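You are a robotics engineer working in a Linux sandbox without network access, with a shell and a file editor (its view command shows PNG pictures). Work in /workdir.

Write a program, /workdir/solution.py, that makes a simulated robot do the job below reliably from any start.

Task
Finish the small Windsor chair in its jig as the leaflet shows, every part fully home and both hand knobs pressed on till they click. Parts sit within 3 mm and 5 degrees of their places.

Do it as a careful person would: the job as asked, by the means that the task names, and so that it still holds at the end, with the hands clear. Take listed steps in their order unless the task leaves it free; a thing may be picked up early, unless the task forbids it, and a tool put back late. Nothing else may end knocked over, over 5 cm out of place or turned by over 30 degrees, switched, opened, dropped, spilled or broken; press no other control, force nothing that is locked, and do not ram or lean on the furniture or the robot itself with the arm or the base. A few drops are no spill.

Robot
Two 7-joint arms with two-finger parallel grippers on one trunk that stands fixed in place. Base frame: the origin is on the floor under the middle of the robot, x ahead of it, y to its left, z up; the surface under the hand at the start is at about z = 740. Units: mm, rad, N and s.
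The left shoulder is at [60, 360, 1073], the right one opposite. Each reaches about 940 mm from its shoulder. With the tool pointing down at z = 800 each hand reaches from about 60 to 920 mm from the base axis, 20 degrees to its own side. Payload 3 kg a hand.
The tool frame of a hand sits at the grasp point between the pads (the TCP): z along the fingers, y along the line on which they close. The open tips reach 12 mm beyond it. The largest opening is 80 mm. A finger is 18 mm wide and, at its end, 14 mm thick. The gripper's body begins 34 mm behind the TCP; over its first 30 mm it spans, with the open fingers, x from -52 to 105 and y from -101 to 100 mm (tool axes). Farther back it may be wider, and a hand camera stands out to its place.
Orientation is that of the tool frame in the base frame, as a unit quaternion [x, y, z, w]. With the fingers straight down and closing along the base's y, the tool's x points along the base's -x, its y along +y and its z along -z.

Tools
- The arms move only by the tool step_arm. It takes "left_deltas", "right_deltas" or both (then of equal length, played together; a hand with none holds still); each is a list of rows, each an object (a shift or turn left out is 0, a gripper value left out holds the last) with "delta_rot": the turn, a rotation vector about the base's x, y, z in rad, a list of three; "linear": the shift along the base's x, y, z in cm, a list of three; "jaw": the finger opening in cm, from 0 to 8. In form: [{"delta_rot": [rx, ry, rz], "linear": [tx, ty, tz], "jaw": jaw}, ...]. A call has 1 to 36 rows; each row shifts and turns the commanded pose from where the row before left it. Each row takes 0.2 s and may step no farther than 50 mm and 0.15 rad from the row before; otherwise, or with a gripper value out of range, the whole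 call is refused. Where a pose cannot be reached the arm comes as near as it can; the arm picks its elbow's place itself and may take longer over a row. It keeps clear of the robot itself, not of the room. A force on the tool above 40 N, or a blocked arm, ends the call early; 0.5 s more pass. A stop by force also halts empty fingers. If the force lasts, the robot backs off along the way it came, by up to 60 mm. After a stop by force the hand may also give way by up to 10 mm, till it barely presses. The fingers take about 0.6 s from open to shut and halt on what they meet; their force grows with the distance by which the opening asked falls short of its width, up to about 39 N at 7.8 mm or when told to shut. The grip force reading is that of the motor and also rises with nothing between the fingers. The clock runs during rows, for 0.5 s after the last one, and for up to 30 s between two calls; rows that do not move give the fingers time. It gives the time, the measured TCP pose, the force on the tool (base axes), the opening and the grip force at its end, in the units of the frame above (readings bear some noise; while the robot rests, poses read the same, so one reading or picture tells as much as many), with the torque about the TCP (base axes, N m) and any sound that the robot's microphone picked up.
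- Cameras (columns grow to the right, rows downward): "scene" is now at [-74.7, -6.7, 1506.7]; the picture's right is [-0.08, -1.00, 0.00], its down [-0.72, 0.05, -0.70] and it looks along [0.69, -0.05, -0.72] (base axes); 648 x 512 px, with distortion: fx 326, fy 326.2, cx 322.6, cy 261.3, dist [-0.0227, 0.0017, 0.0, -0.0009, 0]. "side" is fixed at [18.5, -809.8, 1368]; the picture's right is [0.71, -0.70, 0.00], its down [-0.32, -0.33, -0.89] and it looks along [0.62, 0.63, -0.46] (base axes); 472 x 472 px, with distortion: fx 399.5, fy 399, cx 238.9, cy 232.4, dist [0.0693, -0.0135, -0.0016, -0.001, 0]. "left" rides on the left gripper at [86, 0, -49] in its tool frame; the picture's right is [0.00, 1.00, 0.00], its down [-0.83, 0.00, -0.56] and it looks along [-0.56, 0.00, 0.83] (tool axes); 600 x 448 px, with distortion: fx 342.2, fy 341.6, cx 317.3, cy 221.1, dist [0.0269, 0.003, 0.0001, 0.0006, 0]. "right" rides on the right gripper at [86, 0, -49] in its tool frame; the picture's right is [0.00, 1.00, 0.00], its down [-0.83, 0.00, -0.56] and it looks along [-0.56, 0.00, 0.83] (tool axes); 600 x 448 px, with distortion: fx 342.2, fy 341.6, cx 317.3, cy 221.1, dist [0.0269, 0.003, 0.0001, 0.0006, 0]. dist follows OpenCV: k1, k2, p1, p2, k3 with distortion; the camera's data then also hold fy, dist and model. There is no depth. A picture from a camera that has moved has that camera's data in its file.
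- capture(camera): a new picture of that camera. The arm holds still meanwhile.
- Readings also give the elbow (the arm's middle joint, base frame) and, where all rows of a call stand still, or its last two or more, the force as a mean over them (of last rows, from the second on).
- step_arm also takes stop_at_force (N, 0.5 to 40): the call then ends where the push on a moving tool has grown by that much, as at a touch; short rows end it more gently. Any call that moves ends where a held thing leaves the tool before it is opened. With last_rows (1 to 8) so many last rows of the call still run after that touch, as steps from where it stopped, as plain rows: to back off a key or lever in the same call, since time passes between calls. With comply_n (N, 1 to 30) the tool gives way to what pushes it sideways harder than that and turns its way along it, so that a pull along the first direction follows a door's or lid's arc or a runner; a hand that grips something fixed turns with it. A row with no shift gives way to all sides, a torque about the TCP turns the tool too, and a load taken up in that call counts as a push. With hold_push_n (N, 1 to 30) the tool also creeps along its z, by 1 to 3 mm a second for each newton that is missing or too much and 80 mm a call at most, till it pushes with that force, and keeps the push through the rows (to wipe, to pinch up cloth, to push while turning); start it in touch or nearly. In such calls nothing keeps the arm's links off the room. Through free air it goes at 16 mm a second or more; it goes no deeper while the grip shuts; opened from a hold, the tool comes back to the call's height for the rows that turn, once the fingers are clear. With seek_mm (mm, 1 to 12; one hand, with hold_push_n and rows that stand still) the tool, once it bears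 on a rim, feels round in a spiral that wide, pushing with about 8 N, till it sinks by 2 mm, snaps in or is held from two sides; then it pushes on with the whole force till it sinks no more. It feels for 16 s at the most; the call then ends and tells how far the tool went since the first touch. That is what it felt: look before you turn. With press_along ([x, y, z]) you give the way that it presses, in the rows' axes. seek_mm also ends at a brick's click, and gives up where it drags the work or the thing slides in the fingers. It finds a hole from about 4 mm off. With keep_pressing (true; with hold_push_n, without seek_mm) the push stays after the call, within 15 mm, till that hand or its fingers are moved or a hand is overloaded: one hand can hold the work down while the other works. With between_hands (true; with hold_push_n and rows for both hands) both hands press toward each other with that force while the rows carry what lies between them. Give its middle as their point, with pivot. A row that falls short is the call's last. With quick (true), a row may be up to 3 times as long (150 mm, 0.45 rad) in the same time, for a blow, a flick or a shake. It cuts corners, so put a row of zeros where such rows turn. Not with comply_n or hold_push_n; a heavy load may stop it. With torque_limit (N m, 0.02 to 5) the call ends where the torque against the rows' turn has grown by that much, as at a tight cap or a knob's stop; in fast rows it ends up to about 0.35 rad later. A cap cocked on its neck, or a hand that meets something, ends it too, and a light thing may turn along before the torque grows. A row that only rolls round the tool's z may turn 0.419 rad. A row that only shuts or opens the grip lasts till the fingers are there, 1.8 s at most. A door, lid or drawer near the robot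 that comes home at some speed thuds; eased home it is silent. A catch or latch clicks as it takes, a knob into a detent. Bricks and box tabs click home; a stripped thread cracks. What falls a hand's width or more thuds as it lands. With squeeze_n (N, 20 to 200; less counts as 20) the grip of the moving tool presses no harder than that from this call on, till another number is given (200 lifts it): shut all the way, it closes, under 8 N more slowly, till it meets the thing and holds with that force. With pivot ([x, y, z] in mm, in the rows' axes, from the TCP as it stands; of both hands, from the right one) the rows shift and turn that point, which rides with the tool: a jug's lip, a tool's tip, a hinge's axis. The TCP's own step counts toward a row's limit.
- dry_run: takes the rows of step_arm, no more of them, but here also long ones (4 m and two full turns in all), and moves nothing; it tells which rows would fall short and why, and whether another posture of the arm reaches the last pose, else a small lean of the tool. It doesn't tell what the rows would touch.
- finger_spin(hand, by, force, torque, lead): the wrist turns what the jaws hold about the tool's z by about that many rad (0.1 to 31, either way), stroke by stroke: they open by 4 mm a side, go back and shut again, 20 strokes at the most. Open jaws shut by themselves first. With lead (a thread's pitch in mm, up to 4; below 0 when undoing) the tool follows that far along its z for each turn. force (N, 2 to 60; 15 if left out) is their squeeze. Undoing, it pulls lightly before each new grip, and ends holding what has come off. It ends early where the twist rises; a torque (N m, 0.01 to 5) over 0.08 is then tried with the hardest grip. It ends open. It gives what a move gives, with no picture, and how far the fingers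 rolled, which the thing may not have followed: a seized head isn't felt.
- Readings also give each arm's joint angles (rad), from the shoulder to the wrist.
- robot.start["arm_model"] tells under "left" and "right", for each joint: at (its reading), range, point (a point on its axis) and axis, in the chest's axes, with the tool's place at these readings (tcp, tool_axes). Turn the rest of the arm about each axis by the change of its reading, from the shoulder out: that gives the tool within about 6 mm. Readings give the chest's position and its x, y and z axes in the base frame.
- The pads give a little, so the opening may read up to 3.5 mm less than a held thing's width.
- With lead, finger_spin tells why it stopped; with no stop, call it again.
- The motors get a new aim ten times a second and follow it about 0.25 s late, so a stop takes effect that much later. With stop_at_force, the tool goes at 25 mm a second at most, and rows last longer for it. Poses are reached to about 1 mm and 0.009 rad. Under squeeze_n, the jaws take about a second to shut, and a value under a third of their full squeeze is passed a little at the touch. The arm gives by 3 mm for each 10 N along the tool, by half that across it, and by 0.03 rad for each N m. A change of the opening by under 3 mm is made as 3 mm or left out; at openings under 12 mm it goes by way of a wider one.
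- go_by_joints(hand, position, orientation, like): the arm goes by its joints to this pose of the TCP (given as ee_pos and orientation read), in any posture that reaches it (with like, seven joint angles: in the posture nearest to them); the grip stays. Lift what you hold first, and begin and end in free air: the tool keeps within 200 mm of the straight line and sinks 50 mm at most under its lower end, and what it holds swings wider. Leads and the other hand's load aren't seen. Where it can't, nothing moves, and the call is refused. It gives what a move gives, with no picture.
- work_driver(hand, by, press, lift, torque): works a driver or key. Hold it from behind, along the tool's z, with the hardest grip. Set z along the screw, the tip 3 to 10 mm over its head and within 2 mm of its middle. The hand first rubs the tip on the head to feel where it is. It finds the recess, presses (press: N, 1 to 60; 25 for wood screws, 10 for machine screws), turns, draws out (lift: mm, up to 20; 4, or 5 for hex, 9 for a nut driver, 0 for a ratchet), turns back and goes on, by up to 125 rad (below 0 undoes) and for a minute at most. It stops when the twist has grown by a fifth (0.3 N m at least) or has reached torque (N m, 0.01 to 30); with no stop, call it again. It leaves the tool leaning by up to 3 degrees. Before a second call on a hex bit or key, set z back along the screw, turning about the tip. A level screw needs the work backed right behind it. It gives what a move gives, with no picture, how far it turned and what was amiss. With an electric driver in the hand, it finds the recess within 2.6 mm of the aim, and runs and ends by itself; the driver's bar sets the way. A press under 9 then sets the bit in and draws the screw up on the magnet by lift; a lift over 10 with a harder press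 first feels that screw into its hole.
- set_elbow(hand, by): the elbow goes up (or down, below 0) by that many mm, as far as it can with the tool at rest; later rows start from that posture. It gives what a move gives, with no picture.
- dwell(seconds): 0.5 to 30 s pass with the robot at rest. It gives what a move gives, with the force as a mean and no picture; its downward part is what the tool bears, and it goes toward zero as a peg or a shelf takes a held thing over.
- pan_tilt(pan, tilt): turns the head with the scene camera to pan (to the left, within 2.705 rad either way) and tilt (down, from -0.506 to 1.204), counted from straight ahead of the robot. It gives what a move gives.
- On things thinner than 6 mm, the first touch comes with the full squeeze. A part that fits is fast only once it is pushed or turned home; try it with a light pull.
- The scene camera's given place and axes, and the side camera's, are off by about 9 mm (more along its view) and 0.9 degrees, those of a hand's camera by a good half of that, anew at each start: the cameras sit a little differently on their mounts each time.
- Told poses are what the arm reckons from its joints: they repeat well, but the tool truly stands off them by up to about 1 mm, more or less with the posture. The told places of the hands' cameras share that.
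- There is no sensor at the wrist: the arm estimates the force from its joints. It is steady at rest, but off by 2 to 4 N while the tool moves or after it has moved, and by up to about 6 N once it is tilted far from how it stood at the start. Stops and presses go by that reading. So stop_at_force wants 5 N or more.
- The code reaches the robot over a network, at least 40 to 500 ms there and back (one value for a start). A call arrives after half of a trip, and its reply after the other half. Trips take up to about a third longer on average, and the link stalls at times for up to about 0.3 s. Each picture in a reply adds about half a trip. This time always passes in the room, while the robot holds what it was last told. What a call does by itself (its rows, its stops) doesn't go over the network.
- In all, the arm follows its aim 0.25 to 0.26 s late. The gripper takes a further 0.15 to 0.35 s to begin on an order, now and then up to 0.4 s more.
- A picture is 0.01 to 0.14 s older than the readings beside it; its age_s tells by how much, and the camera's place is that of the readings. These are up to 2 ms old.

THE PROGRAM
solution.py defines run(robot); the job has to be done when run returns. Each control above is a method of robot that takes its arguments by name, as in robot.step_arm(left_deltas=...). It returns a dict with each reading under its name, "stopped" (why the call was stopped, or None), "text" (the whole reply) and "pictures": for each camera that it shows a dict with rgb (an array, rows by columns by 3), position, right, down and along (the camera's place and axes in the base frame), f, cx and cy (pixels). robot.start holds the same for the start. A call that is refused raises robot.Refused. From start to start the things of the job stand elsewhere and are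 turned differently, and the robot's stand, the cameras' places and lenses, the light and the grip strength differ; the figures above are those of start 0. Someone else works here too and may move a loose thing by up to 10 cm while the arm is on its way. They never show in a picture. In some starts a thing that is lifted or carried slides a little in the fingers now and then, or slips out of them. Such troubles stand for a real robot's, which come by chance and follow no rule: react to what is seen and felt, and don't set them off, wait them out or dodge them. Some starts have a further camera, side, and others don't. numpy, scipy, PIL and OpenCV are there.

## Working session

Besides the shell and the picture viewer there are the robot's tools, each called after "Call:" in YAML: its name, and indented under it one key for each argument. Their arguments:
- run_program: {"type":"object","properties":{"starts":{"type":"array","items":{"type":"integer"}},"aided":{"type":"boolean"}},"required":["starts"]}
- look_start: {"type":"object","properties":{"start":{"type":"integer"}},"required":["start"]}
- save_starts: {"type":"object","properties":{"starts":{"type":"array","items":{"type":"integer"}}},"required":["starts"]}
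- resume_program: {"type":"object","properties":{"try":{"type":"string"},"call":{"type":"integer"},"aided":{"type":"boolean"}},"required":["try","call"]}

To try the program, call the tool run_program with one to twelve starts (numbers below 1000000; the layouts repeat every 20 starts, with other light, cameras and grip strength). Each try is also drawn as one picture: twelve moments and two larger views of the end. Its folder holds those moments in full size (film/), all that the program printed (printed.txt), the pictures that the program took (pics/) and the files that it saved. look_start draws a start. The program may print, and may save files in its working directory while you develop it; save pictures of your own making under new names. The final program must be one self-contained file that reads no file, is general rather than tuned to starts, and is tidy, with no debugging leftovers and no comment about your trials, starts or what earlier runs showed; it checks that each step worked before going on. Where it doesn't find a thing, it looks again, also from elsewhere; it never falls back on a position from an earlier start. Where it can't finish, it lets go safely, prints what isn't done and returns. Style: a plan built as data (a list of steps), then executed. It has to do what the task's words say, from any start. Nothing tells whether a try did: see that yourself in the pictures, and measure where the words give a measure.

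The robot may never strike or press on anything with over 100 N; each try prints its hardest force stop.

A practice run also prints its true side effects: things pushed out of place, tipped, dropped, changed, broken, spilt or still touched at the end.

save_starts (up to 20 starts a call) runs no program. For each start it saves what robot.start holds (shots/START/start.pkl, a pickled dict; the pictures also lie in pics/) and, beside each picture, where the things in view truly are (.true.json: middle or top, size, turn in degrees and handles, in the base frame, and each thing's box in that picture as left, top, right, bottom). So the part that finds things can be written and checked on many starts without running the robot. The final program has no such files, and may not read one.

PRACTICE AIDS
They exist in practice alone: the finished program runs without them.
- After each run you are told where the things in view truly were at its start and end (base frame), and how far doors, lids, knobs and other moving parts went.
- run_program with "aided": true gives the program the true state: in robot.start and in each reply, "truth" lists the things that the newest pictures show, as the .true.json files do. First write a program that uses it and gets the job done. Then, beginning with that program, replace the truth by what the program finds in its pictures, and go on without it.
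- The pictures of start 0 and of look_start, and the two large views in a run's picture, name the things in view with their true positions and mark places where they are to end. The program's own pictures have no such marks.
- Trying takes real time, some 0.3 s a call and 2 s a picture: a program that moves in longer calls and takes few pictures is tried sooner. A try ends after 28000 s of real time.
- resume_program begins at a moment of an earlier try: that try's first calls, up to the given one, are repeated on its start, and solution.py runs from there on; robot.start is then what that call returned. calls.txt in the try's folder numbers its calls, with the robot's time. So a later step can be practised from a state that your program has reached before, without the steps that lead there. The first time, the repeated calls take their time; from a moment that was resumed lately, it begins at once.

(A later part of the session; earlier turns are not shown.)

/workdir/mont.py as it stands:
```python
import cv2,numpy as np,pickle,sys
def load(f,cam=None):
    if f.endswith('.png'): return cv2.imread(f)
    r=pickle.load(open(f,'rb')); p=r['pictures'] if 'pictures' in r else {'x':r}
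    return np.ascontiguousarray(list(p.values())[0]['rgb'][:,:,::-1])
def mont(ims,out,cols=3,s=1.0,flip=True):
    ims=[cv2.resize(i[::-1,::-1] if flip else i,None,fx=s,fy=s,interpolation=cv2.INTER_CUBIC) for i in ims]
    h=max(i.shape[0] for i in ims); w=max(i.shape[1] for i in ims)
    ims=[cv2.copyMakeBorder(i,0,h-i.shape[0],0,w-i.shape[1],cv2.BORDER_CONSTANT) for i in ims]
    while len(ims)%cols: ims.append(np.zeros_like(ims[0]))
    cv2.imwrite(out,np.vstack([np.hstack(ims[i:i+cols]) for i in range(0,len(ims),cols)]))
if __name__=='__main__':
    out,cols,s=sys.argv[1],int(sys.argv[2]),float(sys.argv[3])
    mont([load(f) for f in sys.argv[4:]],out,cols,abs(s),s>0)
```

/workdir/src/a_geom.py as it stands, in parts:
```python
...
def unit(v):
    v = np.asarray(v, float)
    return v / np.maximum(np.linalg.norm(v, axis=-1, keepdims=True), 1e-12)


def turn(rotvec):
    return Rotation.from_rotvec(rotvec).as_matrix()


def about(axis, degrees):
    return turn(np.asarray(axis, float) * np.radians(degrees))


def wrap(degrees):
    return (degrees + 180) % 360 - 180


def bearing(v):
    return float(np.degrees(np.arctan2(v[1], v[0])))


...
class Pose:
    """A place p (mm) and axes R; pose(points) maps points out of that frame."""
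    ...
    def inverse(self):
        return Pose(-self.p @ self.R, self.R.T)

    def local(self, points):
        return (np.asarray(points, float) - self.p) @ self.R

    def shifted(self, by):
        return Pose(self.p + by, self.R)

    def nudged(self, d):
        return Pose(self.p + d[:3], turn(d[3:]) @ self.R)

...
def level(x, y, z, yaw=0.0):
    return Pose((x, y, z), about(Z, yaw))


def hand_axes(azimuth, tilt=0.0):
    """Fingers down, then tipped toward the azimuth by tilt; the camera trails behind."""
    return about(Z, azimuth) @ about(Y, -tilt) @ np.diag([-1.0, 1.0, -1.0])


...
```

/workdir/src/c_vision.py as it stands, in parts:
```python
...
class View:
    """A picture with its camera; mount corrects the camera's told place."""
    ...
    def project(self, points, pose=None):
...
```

View /workdir/v/a.png

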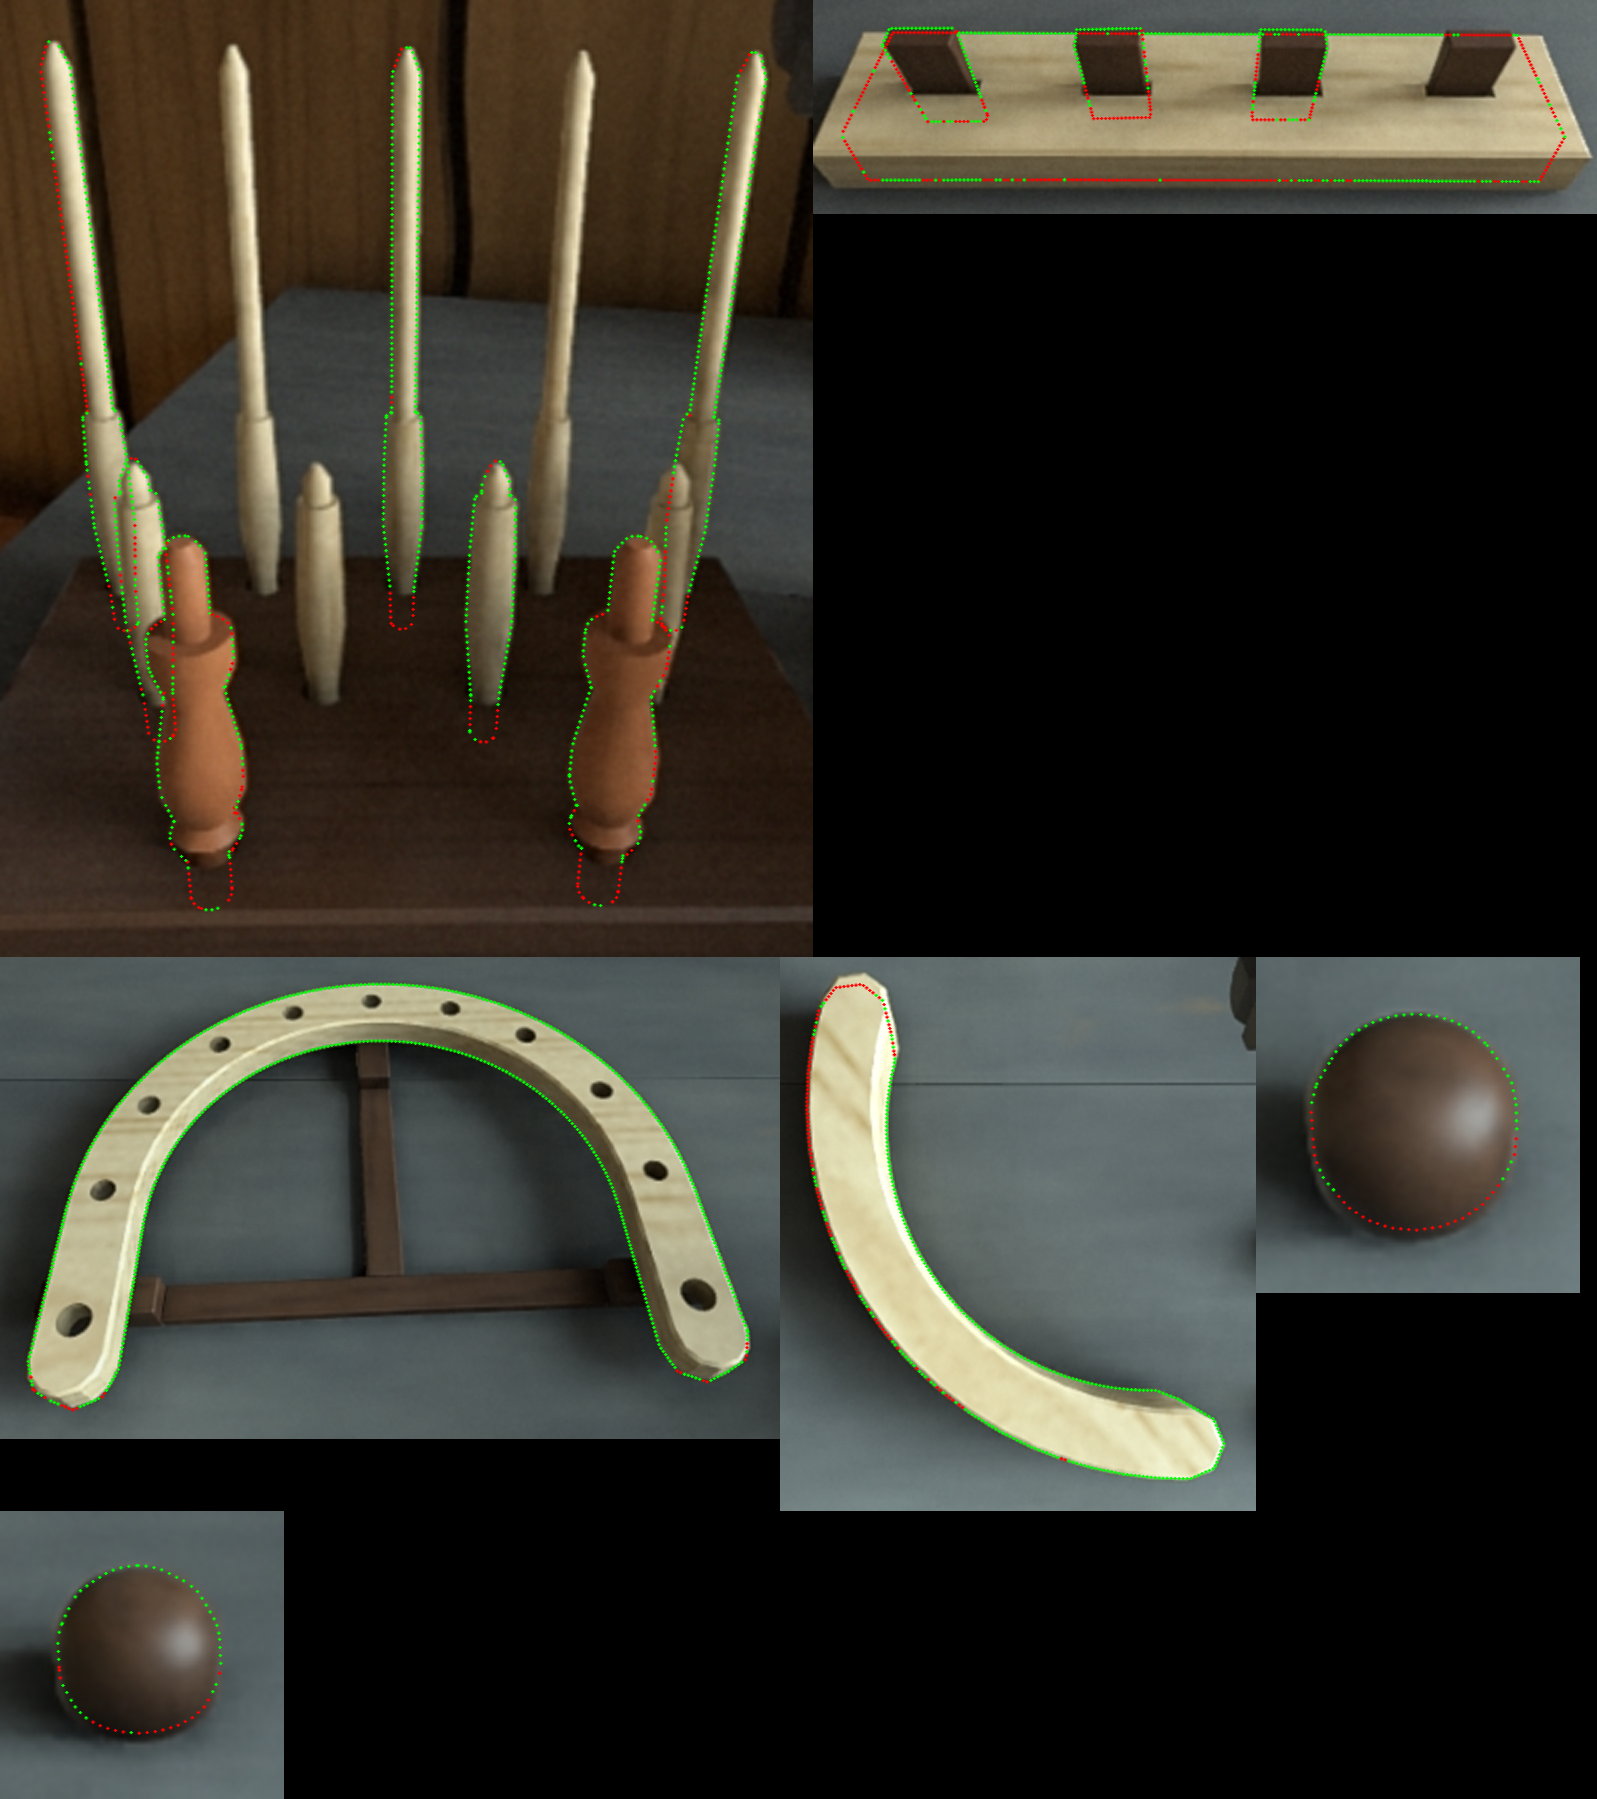

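```bash
cd /workdir; cat > src/d_arm.py <<'E'


# ---------------------------------------------------------------- hands

CAMERA = Pose((86, 0, -49), np.array([[0, 1, 0], [-0.8264, 0, -0.5631], [-0.5631, 0, 0.8264]]).T)


def aimed(target, azimuth, elevation, distance, aside=0.0, ahead=0.0):
    """The tool pose from which the hand's camera looks down at a target."""
    R = hand_axes(azimuth, 55.7 - elevation)
    axes = R @ CAMERA.R
    eye = np.asarray(target, float) - axes @ (aside, ahead, distance)
    return Pose(eye - R @ CAMERA.p, R)


class Hand:
    """One arm with its gripper and camera."""

    def __init__(self, robot, side, readings):
        self.robot, self.side, self.readings = robot, side, readings
        self.sign = 1 if side == "left" else -1
        self.mount = Pose()

    def reading(self, name):
        return np.array(self.readings[f"{self.side}_{name}"], float)

    @property
    def pose(self):
        return Pose(self.reading("ee_pos"), Rotation.from_quat(self.reading("orientation")).as_matrix())

    @property
    def opening(self):
        return float(self.reading("opening"))

    @property
    def force(self):
        return self.reading("contact_force")

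    def call(self, control, **arguments):
        reply = getattr(self.robot, control)(**arguments)
        self.readings.update(reply)
        return reply

    def rows(self, rows, **options):
        for first in range(0, len(rows), 36):
            reply = self.call("step_arm", **{f"{self.side}_deltas": rows[first:first + 36]}, **options)
            if reply["stopped"]:
                break
        return reply

    def go(self, *poses, pace=45.0, jaw=None, rest=0, **options):
        """Moves through the poses at pace mm a row, then stands still for rest rows."""
        rows, here = [], self.pose
        for there in poses:
            d = here.to(there)
            n = int(max(np.linalg.norm(d[:3]) / pace, np.linalg.norm(d[3:]) / 0.14)) + 1
            rows += [{"linear": list(d[:3] / n / 10), "delta_rot": list(d[3:] / n)} for _ in range(n)]
            here = there
        rows += [{"linear": [0, 0, 0]} for _ in range(rest)]
        if jaw is not None:
            rows[0]["jaw"] = jaw / 10
        return self.rows(rows, **options)

    def settle(self, pose, point=(0, 0, 0), within=0.2):
        """Corrects the pose till a point that rides with the tool is where it should be."""
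        for _ in range(5):
            off = self.pose.to(pose)
            if np.linalg.norm(self.pose(point) - pose(point)) < within and np.linalg.norm(off[3:]) < 0.004:
                break
            self.go(pose)

    def grip(self, opening, **options):
        return self.rows([{"jaw": opening / 10}], **options)

    def look(self):
        return View(self.call("capture", camera=self.side)["pictures"][self.side], self.mount)
E
cat > src/e_cal.py <<'E'


def calibrate(views, seat):
    """Finds how a hand's camera sits on its mount, and the seat, from several pictures of the four leg ends."""
    scale = np.array([5, 5, 5, 0.01, 0.01, 0.01, 20, 20, 20, 0.001, 0.001, 0.1])
    found = []
    for view in views:
        pose, share = fit(DISCS, seat, [view], (10, 10, 5, 0.01, 0.01, 0.02), 16)
        pose, share = fit(DISCS, pose, [view], FREE, 3)
        if share > 0.7:
            found.append((view, view.project(pose(LEG_ENDS))))

    def errors(q):
        mount, pose = Pose().nudged(q[:6] * scale[:6]), seat.nudged(q[6:] * scale[6:])
        return np.concatenate([(v.project(pose(LEG_ENDS), v.told * mount) - seen).ravel() / 0.5
                               for v, seen in found] + [q])
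    solved = least_squares(errors, np.zeros(12), loss="soft_l1")
    q = solved.x * scale
    return Pose().nudged(q[:6]), seat.nudged(q[6:]), len(found), float(np.std(solved.fun[:-12]) * 0.5)
E
cat > src/z_dbg.py <<'E'


import pickle
np.set_printoptions(suppress=True, linewidth=200, precision=2)
def ps(p): return '%s yaw %.2f z-axis %s' % (np.round(p.p, 2), p.yaw, np.round(np.degrees(p.R[:2, 2]), 2))
def st(h, tag=''):
    r = h.readings
    print(tag, h.side, 't', r['t'], h.pose.p, 'F', h.force, 'T', h.reading('wrist_torque'), 'open', h.opening, 'gf', h.reading('gripper_force'), r.get('stopped'),
          [l for l in r['text'].split('\n') if not l.startswith(('t:', 'left_', 'right_', 'chest', 'head', 'left joints', 'right joints', 'truth'))])
def snap(h, name):
    r = h.call('capture', camera=h.side); pic = r['pictures'][h.side]
    pickle.dump(dict(pic, mount=(h.mount.p, h.mount.R), readings={k: v for k, v in r.items() if k != 'pictures'}), open(name + '.pkl', 'wb'))
    return View(pic, h.mount)
def truth(h, name):
    return [(t['centre'], t['yaw'], t['tilt'], t['foot_top_z']) for t in h.readings.get('truth', []) if name in t['name']]
E
cat > mk.sh <<'E'
#!/bin/bash
cat /workdir/src/[a-y]_*.py /workdir/src/z_dbg.py $1 > /workdir/solution.py
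E
chmod +x mk.sh; cat > x1.py <<'E'
def run(robot):
    rd=dict(robot.start); L=Hand(robot,'left',rd); R=Hand(robot,'right',rd)
    seat=level(563,-50,875); S={}
    park={h:Pose((480,450*h.sign,1120),hand_axes(0)) for h in (L,R)}
    R.go(park[R])
    for h in (L,R):
        V=[]
        for i,(az,el,d,a,b) in enumerate([(0,56,230,0,0),(0,56,260,110,0),(0,56,260,-110,0),(0,88,210,0,30),(-70,80,200,0,0),(-80,45,230,0,0),(-140,60,220,0,0),(40,45,220,0,0),(0,30,240,0,0)]):
            h.go(aimed(seat.p,az*h.sign,el,d,a,b),rest=1); V.append(snap(h,f'c{h.side}{i}'))
        h.mount,S[h],n,e=calibrate(V,seat); print(h.side,ps(S[h]),n,e,Pose().to(h.mount).tolist())
        h.go(park[h])
    pickle.dump({h.side:(h.mount.p,h.mount.R,S[h].p,S[h].R) for h in (L,R)},open('cal.pkl','wb'))
    for k in range(4):
        T=Pose((500+20*k,100-40*k,1000),hand_axes(-10*k,12*k))
        for i in range(4):
            L.go(T); print(k,i,L.pose.to(T)*[1,1,1,1000,1000,1000])
E
./mk.sh x1.py
```

```text
(no output)
```

Call:
run_program:
  starts: [2]

```text
start 2: the program ran to its end; ended at 49 s after 55 calls; force stops 0; side effects: none; picture: runs/006_start2/film.png
truly, at the start (base frame, mm): long spindle middle [618.0, 315.0, 835.0], turned -78.0 degrees; long spindle middle [627.0, 271.0, 835.0], turned -78.0 degrees; long spindle middle [636.0, 227.0, 835.0], turned -78.0 degrees; long spindle middle [645.0, 183.0, 835.0], turned -78.0 degrees; long spindle middle [654.0, 139.0, 835.0], turned -78.0 degrees; short spindle middle [569.0, 282.0, 789.0], turned -78.0 degrees; short spindle middle [578.0, 238.0, 789.0], turned -78.0 degrees; short spindle middle [587.0, 194.0, 789.0], turned -78.0 degrees; short spindle middle [596.0, 150.0, 789.0], turned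 -78.0 degrees; arm post middle [519.0, 249.0, 793.0], turned -78.0 degrees; arm post middle [538.0, 161.0, 793.0], turned -78.0 degrees; bent arm rail middle [645.0, -367.0, 758.0], turned -88.0 degrees; curved crest rail middle [462.0, -278.0, 755.0], turned 37.0 degrees; walnut leg wedge middle [424.0, 174.0, 759.0], turned -103.0 degrees; walnut leg wedge middle [416.0, 135.0, 759.0], turned -103.0 degrees; walnut leg wedge middle [407.0, 96.0, 759.0], turned -103.0 degrees
truly, at the end (base frame, mm): long spindle middle [618.0, 315.0, 835.0], turned -78.0 degrees; long spindle middle [627.0, 271.0, 835.0], turned -78.0 degrees; long spindle middle [636.0, 227.0, 835.0], turned -78.0 degrees; long spindle middle [645.0, 183.0, 835.0], turned -78.0 degrees; long spindle middle [654.0, 139.0, 835.0], turned -78.0 degrees; short spindle middle [569.0, 282.0, 789.0], turned -78.0 degrees; short spindle middle [578.0, 238.0, 789.0], turned -78.0 degrees; short spindle middle [587.0, 194.0, 789.0], turned -78.0 degrees; short spindle middle [596.0, 150.0, 789.0], turned -78.0 degrees; arm post middle [519.0, 249.0, 793.0], turned -78.0 degrees; arm post middle [538.0, 161.0, 793.0], turned -78.0 degrees; bent arm rail middle [645.0, -367.0, 758.0], turned -88.0 degrees; curved crest rail middle [462.0, -278.0, 755.0], turned 37.0 degrees; walnut leg wedge middle [424.0, 174.0, 759.0], turned -103.0 degrees; walnut leg wedge middle [416.0, 135.0, 759.0], turned -103.0 degrees; walnut leg wedge middle [407.0, 96.0, 759.0], turned -103.0 degrees
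left [562.72 -49.48 875.06] yaw 0.09 z-axis [-0.01 -0.01] 9 0.2024856405465268 [-3.4807071429532384, -0.6416683116050996, -3.12591857863266, 0.006058445794017574, -0.0024880576481608233, -0.009678141421138133]
right [565.7  -54.94 879.94] yaw 1.22 z-axis [ 0.01 -0.  ] 9 0.4995250648792332 [0.9051971994853554, -1.1921415570705443, -1.7187148321234882, -0.030557482127831884, 0.0024353849708436607, -0.0011111687261434325]
0 0 [  -26.     179.9     -0.4    -51.     184.88 -1181.53]
0 1 [  -26.     180.      -0.4    -51.     184.88 -1181.53]
0 2 [  -26.     180.      -0.4    -51.     184.88 -1181.53]
0 3 [  -26.     179.9     -0.4    -51.     184.88 -1181.53]
1 0 [   -6.1    137.7      0.      73.53    -8.42 -1351.9 ]
1 1 [   -6.     137.8     -0.1     71.39    -8.23 -1352.11]
1 2 [   -6.     137.8     -0.1     71.39    -8.23 -1352.11]
1 3 [   -6.     137.8     -0.1     71.39    -8.23 -1352.11]
2 0 [   14.      97.8     -0.1    164.71  -226.17 -1512.6 ]
2 1 [   14.      97.8     -0.1    164.71  -226.17 -1512.6 ]
2 2 [   14.      97.8     -0.1    164.71  -226.17 -1512.6 ]
2 3 [   14.      97.8     -0.1    164.71  -226.17 -1512.6 ]
3 0 [   34.      57.8     -0.1    222.9   -468.82 -1657.04]
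3 1 [   34.      57.8     -0.1    222.9   -468.82 -1657.04]
3 2 [   34.      57.8     -0.1    222.9   -468.82 -1657.04]
3 3 [   34.      57.8     -0.1    222.9   -468.82 -1657.04]
```

```bash
cd /workdir; ls runs; cat runs/006_start2/printed.txt; tail -22 runs/006_start2/calls.txt | head -8
```

```text
002_start1
003_start2
004_start2
005_start2
006_start2
left [562.72 -49.48 875.06] yaw 0.09 z-axis [-0.01 -0.01] 9 0.2024856405465268 [-3.4807071429532384, -0.6416683116050996, -3.12591857863266, 0.006058445794017574, -0.0024880576481608233, -0.009678141421138133]
right [565.7  -54.94 879.94] yaw 1.22 z-axis [ 0.01 -0.  ] 9 0.4995250648792332 [0.9051971994853554, -1.1921415570705443, -1.7187148321234882, -0.030557482127831884, 0.0024353849708436607, -0.0011111687261434325]
0 0 [  -26.     179.9     -0.4    -51.     184.88 -1181.53]
0 1 [  -26.     180.      -0.4    -51.     184.88 -1181.53]
0 2 [  -26.     180.      -0.4    -51.     184.88 -1181.53]
0 3 [  -26.     179.9     -0.4    -51.     184.88 -1181.53]
1 0 [   -6.1    137.7      0.      73.53    -8.42 -1351.9 ]
1 1 [   -6.     137.8     -0.1     71.39    -8.23 -1352.11]
1 2 [   -6.     137.8     -0.1     71.39    -8.23 -1352.11]
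1 3 [   -6.     137.8     -0.1     71.39    -8.23 -1352.11]
2 0 [   14.      97.8     -0.1    164.71  -226.17 -1512.6 ]
2 1 [   14.      97.8     -0.1    164.71  -226.17 -1512.6 ]
2 2 [   14.      97.8     -0.1    164.71  -226.17 -1512.6 ]
2 3 [   14.      97.8     -0.1    164.71  -226.17 -1512.6 ]
3 0 [   34.      57.8     -0.1    222.9   -468.82 -1657.04]
3 1 [   34.      57.8     -0.1    222.9   -468.82 -1657.04]
3 2 [   34.      57.8     -0.1    222.9   -468.82 -1657.04]
3 3 [   34.      57.8     -0.1    222.9   -468.82 -1657.04]
34 33.0 s capture
35 33.8 s step_arm
36 33.9 s capture
37 34.7 s step_arm
38 34.8 s capture
39 36.8 s step_arm
40 37.5 s step_arm
41 38.3 s step_arm
```

```bash
cd /workdir; python3 - <<'E'
import pickle
for s in ('left','right'):
  for i in range(9):
    r=pickle.load(open(f'runs/006_start2/c{s}{i}.pkl','rb'))['readings']
    print(s,i,r['t'],r['left_ee_pos'],r['left_joint angles'],r['right_ee_pos'],r['right_joint angles'] if s=='right' else '')
E
grep -v "step_arm$\|capture$" runs/006_start2/calls.txt | head
```

```text
Traceback (most recent call last):
  File "<stdin>", line 5, in <module>
KeyError: 't'
```

```bash
cd /workdir; python3 mont.py v/a.png 3 -0.8 runs/006_start2/film/0[357]*.png; ls runs/006_start2/film
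```

```text
00_0s.png
01_5s.png
02_12s.png
03_12s.png
04_19s.png
05_25s.png
06_30s.png
07_37s.png
08_42s.png
09_42s.png
10_48s.png
11_49s.png
```

View /workdir/v/a.png

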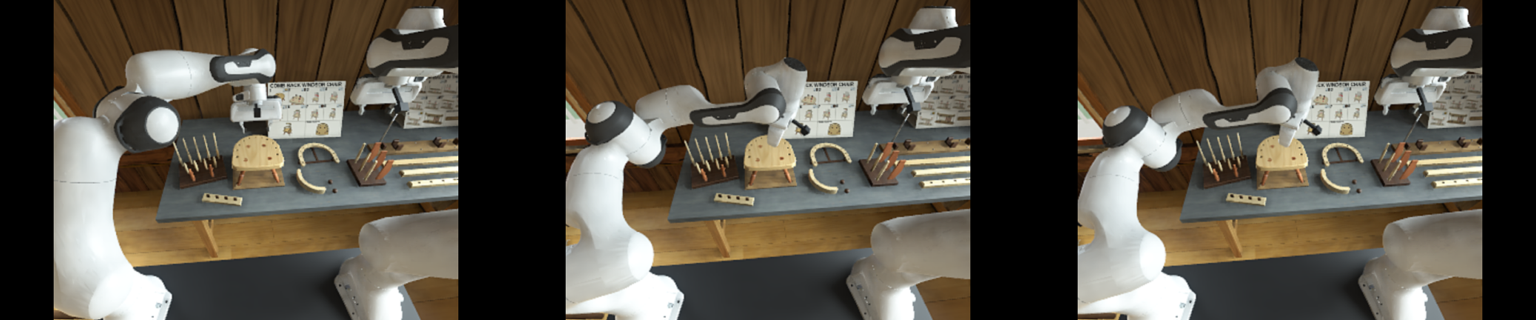

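```bash
cd /workdir; python3 - <<'E'
s=open('src/d_arm.py').read()
a=s.index('    def go('); b=s.index('    def settle(')
s=s[:a]+'''    def azimuth(self, pose):
        """The hand's heading, counted so that the wrist's end stops don't lie between any two of them."""
        middle = bearing(pose.p - self.shoulder) - 45 * self.sign
        return middle + wrap(bearing(pose.R[:, 1]) - 90 - middle)

    def between(self, here, there, pace):
        """Evenly spaced poses that lead from here to there."""
        a, b = self.azimuth(here), self.azimuth(there)
        first = about(Z, -a) @ here.R
        rest = Rotation.from_matrix(about(Z, -b) @ there.R @ first.T).as_rotvec()
        angle = np.hypot(np.radians(b - a), np.linalg.norm(rest)) + np.radians(abs(b - a)) * abs(unit(rest)[2])
        n = int(max(np.linalg.norm(there.p - here.p) / pace, angle / 0.135)) + 1
        return [Pose(here.p + s * (there.p - here.p), about(Z, a + s * (b - a)) @ turn(s * rest) @ first)
                for s in np.arange(1, n + 1) / n]

    def go(self, *poses, pace=45.0, jaw=None, rest=0, **options):
        """Moves through the poses at pace mm a row, then stands still for rest rows."""
        path = [self.pose]
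        for there in poses:
            path += self.between(path[-1], there, pace)
        steps = [a.to(b) for a, b in zip(path, path[1:])] + [np.zeros(6)] * rest
        rows = [{"linear": list(d[:3] / 10), "delta_rot": list(d[3:])} for d in steps]
        if jaw is not None:
            rows[0]["jaw"] = jaw / 10
        reply = self.rows(rows, **options)
        off = self.pose.to(path[-1])
        if not options and (reply["stopped"] or np.linalg.norm(off[:3]) > 8 or np.linalg.norm(off[3:]) > 0.08):
            raise Trouble(f"the {self.side} hand didn't arrive: {reply['stopped'] or 'out of reach'}")
        return reply

'''+s[b:]
s=s.replace("        self.mount = Pose()\n","        self.shoulder = np.array([60, 360 * self.sign, 1073.0])\n        self.mount = Pose()\n")
s=s.replace("class Hand:",'''class Trouble(Exception):
    """Something didn't go as planned."""


class Hand:''')
open('src/d_arm.py','w').write(s)
s=open('src/z_dbg.py').read()
s=s.replace("{k: v for k, v in r.items() if k != 'pictures'}","{k: v for k, v in h.readings.items() if k != 'pictures'}")
open('src/z_dbg.py','w').write(s)
E
sed -i 's/(-140,60,220,0,0),(40,45,220,0,0)/(-140,60,220,0,0),(30,45,220,0,0)/' x1.py; ./mk.sh x1.py
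```

```text
(no output)
```

Call:
run_program:
  starts: [2]

```text
start 2: the program ran to its end; ended at 71 s after 55 calls; force stops 0; side effects: none; picture: runs/007_start2/film.png
truly, at the start (base frame, mm): long spindle middle [618.0, 315.0, 835.0], turned -78.0 degrees; long spindle middle [627.0, 271.0, 835.0], turned -78.0 degrees; long spindle middle [636.0, 227.0, 835.0], turned -78.0 degrees; long spindle middle [645.0, 183.0, 835.0], turned -78.0 degrees; long spindle middle [654.0, 139.0, 835.0], turned -78.0 degrees; short spindle middle [569.0, 282.0, 789.0], turned -78.0 degrees; short spindle middle [578.0, 238.0, 789.0], turned -78.0 degrees; short spindle middle [587.0, 194.0, 789.0], turned -78.0 degrees; short spindle middle [596.0, 150.0, 789.0], turned -78.0 degrees; arm post middle [519.0, 249.0, 793.0], turned -78.0 degrees; arm post middle [538.0, 161.0, 793.0], turned -78.0 degrees; bent arm rail middle [645.0, -367.0, 758.0], turned -88.0 degrees; curved crest rail middle [462.0, -278.0, 755.0], turned 37.0 degrees; walnut leg wedge middle [424.0, 174.0, 759.0], turned -103.0 degrees; walnut leg wedge middle [416.0, 135.0, 759.0], turned -103.0 degrees; walnut leg wedge middle [407.0, 96.0, 759.0], turned -103.0 degrees
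truly, at the end (base frame, mm): long spindle middle [618.0, 315.0, 835.0], turned -78.0 degrees; long spindle middle [627.0, 271.0, 835.0], turned -78.0 degrees; long spindle middle [636.0, 227.0, 835.0], turned -78.0 degrees; long spindle middle [645.0, 183.0, 835.0], turned -78.0 degrees; long spindle middle [654.0, 139.0, 835.0], turned -78.0 degrees; short spindle middle [569.0, 282.0, 789.0], turned -78.0 degrees; short spindle middle [578.0, 238.0, 789.0], turned -78.0 degrees; short spindle middle [587.0, 194.0, 789.0], turned -78.0 degrees; short spindle middle [596.0, 150.0, 789.0], turned -78.0 degrees; arm post middle [519.0, 249.0, 793.0], turned -78.0 degrees; arm post middle [538.0, 161.0, 793.0], turned -78.0 degrees; bent arm rail middle [645.0, -367.0, 758.0], turned -88.0 degrees; curved crest rail middle [462.0, -278.0, 755.0], turned 37.0 degrees; walnut leg wedge middle [424.0, 174.0, 759.0], turned -103.0 degrees; walnut leg wedge middle [416.0, 135.0, 759.0], turned -103.0 degrees; walnut leg wedge middle [407.0, 96.0, 759.0], turned -103.0 degrees
left [562.71 -49.5  874.97] yaw 0.13 z-axis [-0.01 -0.01] 9 0.22608633318953458 [-3.6400886111234456, -0.364429341630922, -3.3610193020429, 0.007882485624928513, -0.0019025317567751138, -0.010354925227078768]
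right [562.63 -50.38 874.61] yaw 0.01 z-axis [-0. -0.] 9 0.16667297765947361 [3.912949745004375, 0.14892824868462556, -6.044501278425929, -0.0029683155314610887, -0.004393913367673744, 0.002259811827789774]
0 0 [ 0.1 -0.8  0.4  2.  -2.   6. ]
0 1 [ 0.4  0.9  0.1  2.  -2.  -4. ]
0 2 [-0.5  0.3 -0.3 -6.   0.  -6. ]
0 3 [-0.4  0.2 -0.3  2.   0.   6. ]
1 0 [ 0.1  -0.1   0.1  -0.45 -4.27 -1.37]
1 1 [ 0.4  -0.1   0.6   2.21  5.69  0.9 ]
1 2 [ 0.5  -0.2  -0.7  -6.43 -1.75 -0.04]
1 3 [-0.6   0.    0.5   3.68 -2.63 -0.98]
2 0 [ 0.8   0.6  -0.9   3.22  4.44  7.11]
2 1 [-0.6  -0.9   0.2  -4.35 -3.02 -2.62]
2 2 [-0.2   0.1   0.5   3.27  4.01 -3.27]
2 3 [ 0.1  -0.3   0.5   4.18 -4.52 -4.84]
3 0 [ 0.2   1.1  -1.1  -8.5   1.73  7.53]
3 1 [-0.3  -0.9   0.4   0.92  0.54 -2.36]
3 2 [-0.2   0.   -0.6  -0.92  1.03 -2.95]
3 3 [-0.1  -0.1   0.9   0.53  1.28  6.08]
```

```bash
cd /workdir; cat > x2.py <<'E'
def run(robot):
    rd=dict(robot.start); L=Hand(robot,'left',rd); R=Hand(robot,'right',rd)
    T=Pose((520,100,1000),hand_axes(-10,30)); L.go(T)
    def rep(tag): print(tag,rd['t'],T.to(L.pose)*[1,1,1,1000,1000,1000],L.reading('joint angles').tolist(),L.force)
    def mv(d,n=1,**k):
        nonlocal T
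        d=np.array(d,float); L.rows([{'linear':list(d[:3]/10/n),'delta_rot':list(d[3:]/n)}]*n,**k); T=T.nudged(d)
    rep('start')
    for i in range(3): mv([0]*6); rep('zero')
    for i in range(2): L.call('dwell',seconds=1); rep('dwell')
    for i in range(2): L.grip(40+10*i); rep('jaw')
    for i in range(4): mv([.05,0,0,0,0,0]); rep('tiny')
    for i in range(4): mv([.5,0,0,0,0,0]); rep('half')
    for i in range(4): mv([0,0,-5,0,0,0],5); rep('down')
    for i in range(3): mv([0,0,-5,0,0,0],5,stop_at_force=8); rep('saf')
    for i in range(3): R.go(R.pose.shifted(-5*Y)); rep('other')
E
./mk.sh x2.py
```

```text
(no output)
```

Call:
run_program:
  starts: [2]

```text
start 2: the program ran to its end; ended at 30 s after 26 calls; force stops 0; side effects: none; picture: runs/008_start2/film.png
truly, at the start (base frame, mm): long spindle middle [618.0, 315.0, 835.0], turned -78.0 degrees; long spindle middle [627.0, 271.0, 835.0], turned -78.0 degrees; long spindle middle [636.0, 227.0, 835.0], turned -78.0 degrees; long spindle middle [645.0, 183.0, 835.0], turned -78.0 degrees; long spindle middle [654.0, 139.0, 835.0], turned -78.0 degrees; short spindle middle [569.0, 282.0, 789.0], turned -78.0 degrees; short spindle middle [578.0, 238.0, 789.0], turned -78.0 degrees; short spindle middle [587.0, 194.0, 789.0], turned -78.0 degrees; short spindle middle [596.0, 150.0, 789.0], turned -78.0 degrees; arm post middle [519.0, 249.0, 793.0], turned -78.0 degrees; arm post middle [538.0, 161.0, 793.0], turned -78.0 degrees; bent arm rail middle [645.0, -367.0, 758.0], turned -88.0 degrees; curved crest rail middle [462.0, -278.0, 755.0], turned 37.0 degrees; walnut leg wedge middle [424.0, 174.0, 759.0], turned -103.0 degrees; walnut leg wedge middle [416.0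, 135.0, 759.0], turned -103.0 degrees; walnut leg wedge middle [407.0, 96.0, 759.0], turned -103.0 degrees
truly, at the end (base frame, mm): long spindle middle [618.0, 315.0, 835.0], turned -78.0 degrees; long spindle middle [627.0, 271.0, 835.0], turned -78.0 degrees; long spindle middle [636.0, 227.0, 835.0], turned -78.0 degrees; long spindle middle [645.0, 183.0, 835.0], turned -78.0 degrees; long spindle middle [654.0, 139.0, 835.0], turned -78.0 degrees; short spindle middle [569.0, 282.0, 789.0], turned -78.0 degrees; short spindle middle [578.0, 238.0, 789.0], turned -78.0 degrees; short spindle middle [587.0, 194.0, 789.0], turned -78.0 degrees; short spindle middle [596.0, 150.0, 789.0], turned -78.0 degrees; arm post middle [519.0, 249.0, 793.0], turned -78.0 degrees; arm post middle [538.0, 161.0, 793.0], turned -78.0 degrees; bent arm rail middle [645.0, -367.0, 758.0], turned -88.0 degrees; curved crest rail middle [462.0, -278.0, 755.0], turned 37.0 degrees; walnut leg wedge middle [424.0, 174.0, 759.0], turned -103.0 degrees; walnut leg wedge middle [416.0, 135.0, 759.0], turned -103.0 degrees; walnut leg wedge middle [407.0, 96.0, 759.0], turned -103.0 degrees
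 -0.098, 0.449, 2.545, -0.552, 0.22, 0.831] [ 1.5 -1.1 -0.5]
dwell 7.6 [-0.2  -0.3  -0.2   1.32  3.83  0.69] [0.033, -0.098, 0.449, 2.545, -0.552, 0.22, 0.831] [ 1.5 -1.1 -0.4]
jaw 8.8 [-0.2  -0.3  -0.2   1.32  3.83  0.69] [0.033, -0.098, 0.449, 2.545, -0.552, 0.22, 0.831] [ 1.5 -1.  -0.4]
jaw 10.0 [-0.3  -0.4  -0.2   1.32  3.83  0.69] [0.033, -0.098, 0.449, 2.545, -0.552, 0.22, 0.831] [ 1.7 -1.1 -0.3]
tiny 10.8 [-0.35 -0.3  -0.2   1.32  3.83  0.69] [0.033, -0.098, 0.449, 2.545, -0.552, 0.22, 0.831] [ 1.5 -1.1 -0.3]
tiny 11.6 [-0.4  -0.3  -0.2   1.32  3.83  0.69] [0.033, -0.098, 0.449, 2.545, -0.552, 0.22, 0.831] [ 1.6 -1.2 -0.3]
tiny 12.3 [-0.45 -0.4  -0.2   1.32  3.83  0.69] [0.033, -0.098, 0.449, 2.545, -0.552, 0.22, 0.831] [ 1.6 -1.1 -0.3]
tiny 13.1 [-0.5  -0.3  -0.2   1.32  3.83  0.69] [0.033, -0.098, 0.449, 2.545, -0.552, 0.22, 0.831] [ 1.6 -1.  -0.3]
half 13.8 [ 0.   -0.2  -0.3   1.32  3.83  0.69] [0.033, -0.096, 0.449, 2.541, -0.553, 0.22, 0.831] [ 0.7 -1.8 -0.5]
half 14.6 [-0.5  -0.3  -0.2   1.32  3.83  0.69] [0.033, -0.096, 0.449, 2.541, -0.553, 0.22, 0.831] [ 0.7 -1.8 -0.4]
half 15.4 [ 0.   -0.2   0.1   1.32  3.83  0.69] [0.031, -0.093, 0.449, 2.539, -0.555, 0.222, 0.831] [ 0.1 -2.7  1.6]
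half 16.1 [-0.5  -0.2   0.1   1.32  3.83  0.69] [0.031, -0.093, 0.449, 2.539, -0.555, 0.222, 0.831] [ 0.2 -2.6  1.6]
down 17.7 [-0.4  -0.1  -0.2   1.32  3.83  0.69] [0.021, -0.08, 0.454, 2.538, -0.593, 0.211, 0.862] [ 2.4 -3.  -0.1]
down 19.3 [-0.4   0.1   0.4   1.32  3.83  0.69] [0.01, -0.068, 0.459, 2.538, -0.628, 0.204, 0.892] [ 1.3 -1.  -0.3]
down 20.9 [-0.4  -0.3   0.1   1.32  3.83  0.69] [0.0, -0.054, 0.463, 2.534, -0.674, 0.197, 0.93] [ 2.2 -0.8 -0.4]
down 22.4 [-0.3   0.   -0.3   1.32  3.83  0.69] [-0.009, -0.038, 0.466, 2.529, -0.723, 0.19, 0.97] [ 1.3 -2.5 -0.4]
saf 24.0 [-0.2  -0.1  -0.2   0.8   3.88  2.61] [-0.014, -0.023, 0.466, 2.525, -0.77, 0.185, 1.009] [ 3.  -3.9 -1.6]
saf 25.6 [-0.3  -0.5  -0.3   1.32  3.83  0.69] [-0.019, -0.009, 0.466, 2.52, -0.819, 0.182, 1.051] [ 0.7 -2.4 -1. ]
saf 27.1 [-0.4  -0.1   0.    1.32  3.83  0.69] [-0.021, 0.005, 0.463, 2.517, -0.862, 0.178, 1.087] [ 2.3 -1.6 -0.7]
other 27.9 [-0.4  -0.1   0.1   1.32  3.83  0.69] [-0.021, 0.003, 0.463, 2.517, -0.862, 0.178, 1.087] [ 2.4 -1.6 -0.7]
other 28.7 [-0.5  -0.2   0.1   1.32  3.83  0.69] [-0.021, 0.003, 0.463, 2.517, -0.862, 0.178, 1.087] [ 2.3 -1.7 -0.5]
other 29.5 [-0.5  -0.1   0.1   1.32  3.83  0.69] [-0.021, 0.003, 0.463, 2.517, -0.862, 0.178, 1.087] [ 2.3 -1.7 -0.6]
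```

```bash
cd /workdir; head -8 runs/008_start2/printed.txt
```

```text
start 2.2 [-0.8  -0.5   0.4   0.64  1.95  2.66] [0.035, -0.101, 0.449, 2.546, -0.55, 0.22, 0.831] [ 1.2 -1.1  0.1]
zero 3.0 [-0.2  -0.3  -0.2   1.32  3.83  0.69] [0.033, -0.098, 0.449, 2.545, -0.552, 0.22, 0.831] [ 1.6 -1.1 -0.3]
zero 3.7 [-0.2  -0.3  -0.2   1.32  3.83  0.69] [0.033, -0.098, 0.449, 2.545, -0.552, 0.22, 0.831] [ 1.5 -1.1 -0.3]
zero 4.5 [-0.3  -0.3  -0.2   1.32  3.83  0.69] [0.033, -0.098, 0.449, 2.545, -0.552, 0.22, 0.831] [ 1.6 -1.1 -0.4]
dwell 6.1 [-0.3  -0.3  -0.2   1.32  3.83  0.69] [0.033, -0.098, 0.449, 2.545, -0.552, 0.22, 0.831] [ 1.5 -1.1 -0.5]
dwell 7.6 [-0.2  -0.3  -0.2   1.32  3.83  0.69] [0.033, -0.098, 0.449, 2.545, -0.552, 0.22, 0.831] [ 1.5 -1.1 -0.4]
jaw 8.8 [-0.2  -0.3  -0.2   1.32  3.83  0.69] [0.033, -0.098, 0.449, 2.545, -0.552, 0.22, 0.831] [ 1.5 -1.  -0.4]
jaw 10.0 [-0.3  -0.4  -0.2   1.32  3.83  0.69] [0.033, -0.098, 0.449, 2.545, -0.552, 0.22, 0.831] [ 1.7 -1.1 -0.3]
```

```bash
cd /workdir; python3 - <<'E'
s=open('src/d_arm.py').read()
a=s.index('    def settle('); b=s.index('    def grip(')
s=s[:a]+'''    def shift(self, by, pace=45.0, rest=0, **options):
        """Shifts the hand without turning it."""
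        n = int(np.linalg.norm(by) / pace) + 1
        return self.rows([{"linear": list(np.asarray(by, float) / n / 10)}] * n + [{"linear": [0, 0, 0]}] * rest,
                         **options)

    def settle(self, target, point=(0, 0, 0), within=0.35):
        """Shifts the hand till a point that rides with it is at the target."""
        for _ in range(4):
            off = target - self.pose(point)
            if np.linalg.norm(off * (1, 1, 0.4)) < within:
                break
            self.shift(off)

'''+s[b:]
open('src/d_arm.py','w').write(s)
E
cat > xs.py <<'E'
def setup(robot):
    rd=dict(robot.start); L=Hand(robot,'left',rd); R=Hand(robot,'right',rd)
    L.mount=Pose().nudged(np.array([-3.64,-0.364,-3.361,0.00788,-0.0019,-0.01035])); R.mount=Pose().nudged(np.array([3.913,0.149,-6.04,-0.00297,-0.00439,0.00226]))
    L.seat=level(562.71,-49.5,874.97,0.13); R.seat=level(562.63,-50.38,874.61,0.01)
    return rd,L,R
def observe(L,R,shape,held,name):
    v=snap(R,name); s,q=fit(DISCS,R.seat,[v],(3,3,3,1e-5,1e-5,1e-5),3)
    rel=L.seat.inverse()*held; p,q2=fit(shape,s*rel,[v],(3,.01,3,1e-5,.05,1e-5),5)
    print('  obs',name,'seat',s.p-R.seat.p,round(q,2),'part',rel.to(s.inverse()*p)*[1,1,1,57,57,57],round(q2,2))
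    return L.seat*s.inverse()*p
def insert(L,R,shape,inhand,hole,Rh,name,depth=30):
    H=L.seat(hole); T=Pose(H+4*Z-Rh@inhand.p,Rh)
    L.go(Pose([*L.pose.p[:2],T.p[2]+25],L.pose.R),T.shifted(25*Z),T,pace=30); st(L,'over')
    p=observe(L,R,shape,L.pose*inhand,name+'a'); snap(L,name+'own'); inhand=L.pose.inverse()*p
    L.settle(H+3*Z,inhand.p); print('  foot',L.seat.local(L.pose(inhand.p))-hole); st(L,'set')
    L.shift(-depth*Z,pace=2,stop_at_force=6); print('  foot',L.seat.local(L.pose(inhand.p))-hole); st(L,'down')
    for f in (8,16,25):
        L.rows([{}]*6,hold_push_n=f,press_along=[0,0,-1]); print('  foot',L.seat.local(L.pose(inhand.p))-hole); st(L,'push%d'%f)
    L.shift(7*Z*0+2*Z); st(L,'ease')
    L.grip(L.opening+10); st(L,'open'); p=L.pose*inhand
    L.shift(-60*L.pose.R[:,2]); observe(L,R,shape,Pose(p.p,about(Z,0)),name+'b')
def pick(L,shape,guess,tilt,az,h,jaw,name):
    Rh=hand_axes(az,tilt); V=[]
    for a in (az-45,az):
        L.go(aimed(guess(h*.7*Z),a,45,190)); V.append(snap(L,name+'p%d'%len(V)))
    p,q=fit(shape,guess,V,(5,5,.5,.01,.01,.1 if shape is WEDGE else 1e-5),6); print('found',name,ps(p),round(q,2))
    T=Pose(p(h*Z),Rh); L.go(T.shifted(-40*Rh[:,2]+10*Z),jaw=jaw); L.shift(T.p-L.pose.p,pace=15); L.settle(T.p); st(L,'at')
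    inhand=L.pose.inverse()*p; inhand.p[1]-=inhand(h*Z)[1]
    L.grip(0); st(L,'shut'); L.shift(25*Z,pace=8); st(L,'lifted'); snap(L,name+'held')
    return inhand
E
cat xs.py > x3.py; cat >> x3.py <<'E'
def run(robot):
    rd,L,R=setup(robot)
    R.go(aimed(R.seat((40,-20,50)),90,25,370))
    ih=pick(L,WEDGE,level(416,135,745,-13),0,-13,29,22,'w')
    insert(L,R,WEDGE,ih,LEG_ENDS[0],hand_axes(0),'w',22)
    L.go(L.pose.shifted(80*Z))
    ih=pick(L,LONG,level(654,139,746),0,12,160,20,'l0')
    insert(L,R,LONG,ih,LONG_HOLES[0],hand_axes(0),'l0')
    ih=pick(L,LONG,level(645,183,746),35,12,160,20,'l1')
    insert(L,R,LONG,ih,LONG_HOLES[2],hand_axes(-10,35),'l1')
E
./mk.sh x3.py; cat > last.sh <<'E'
#!/bin/bash
ls -d /workdir/runs/* | tail -1
E
chmod +x last.sh
```

```text
(no output)
```

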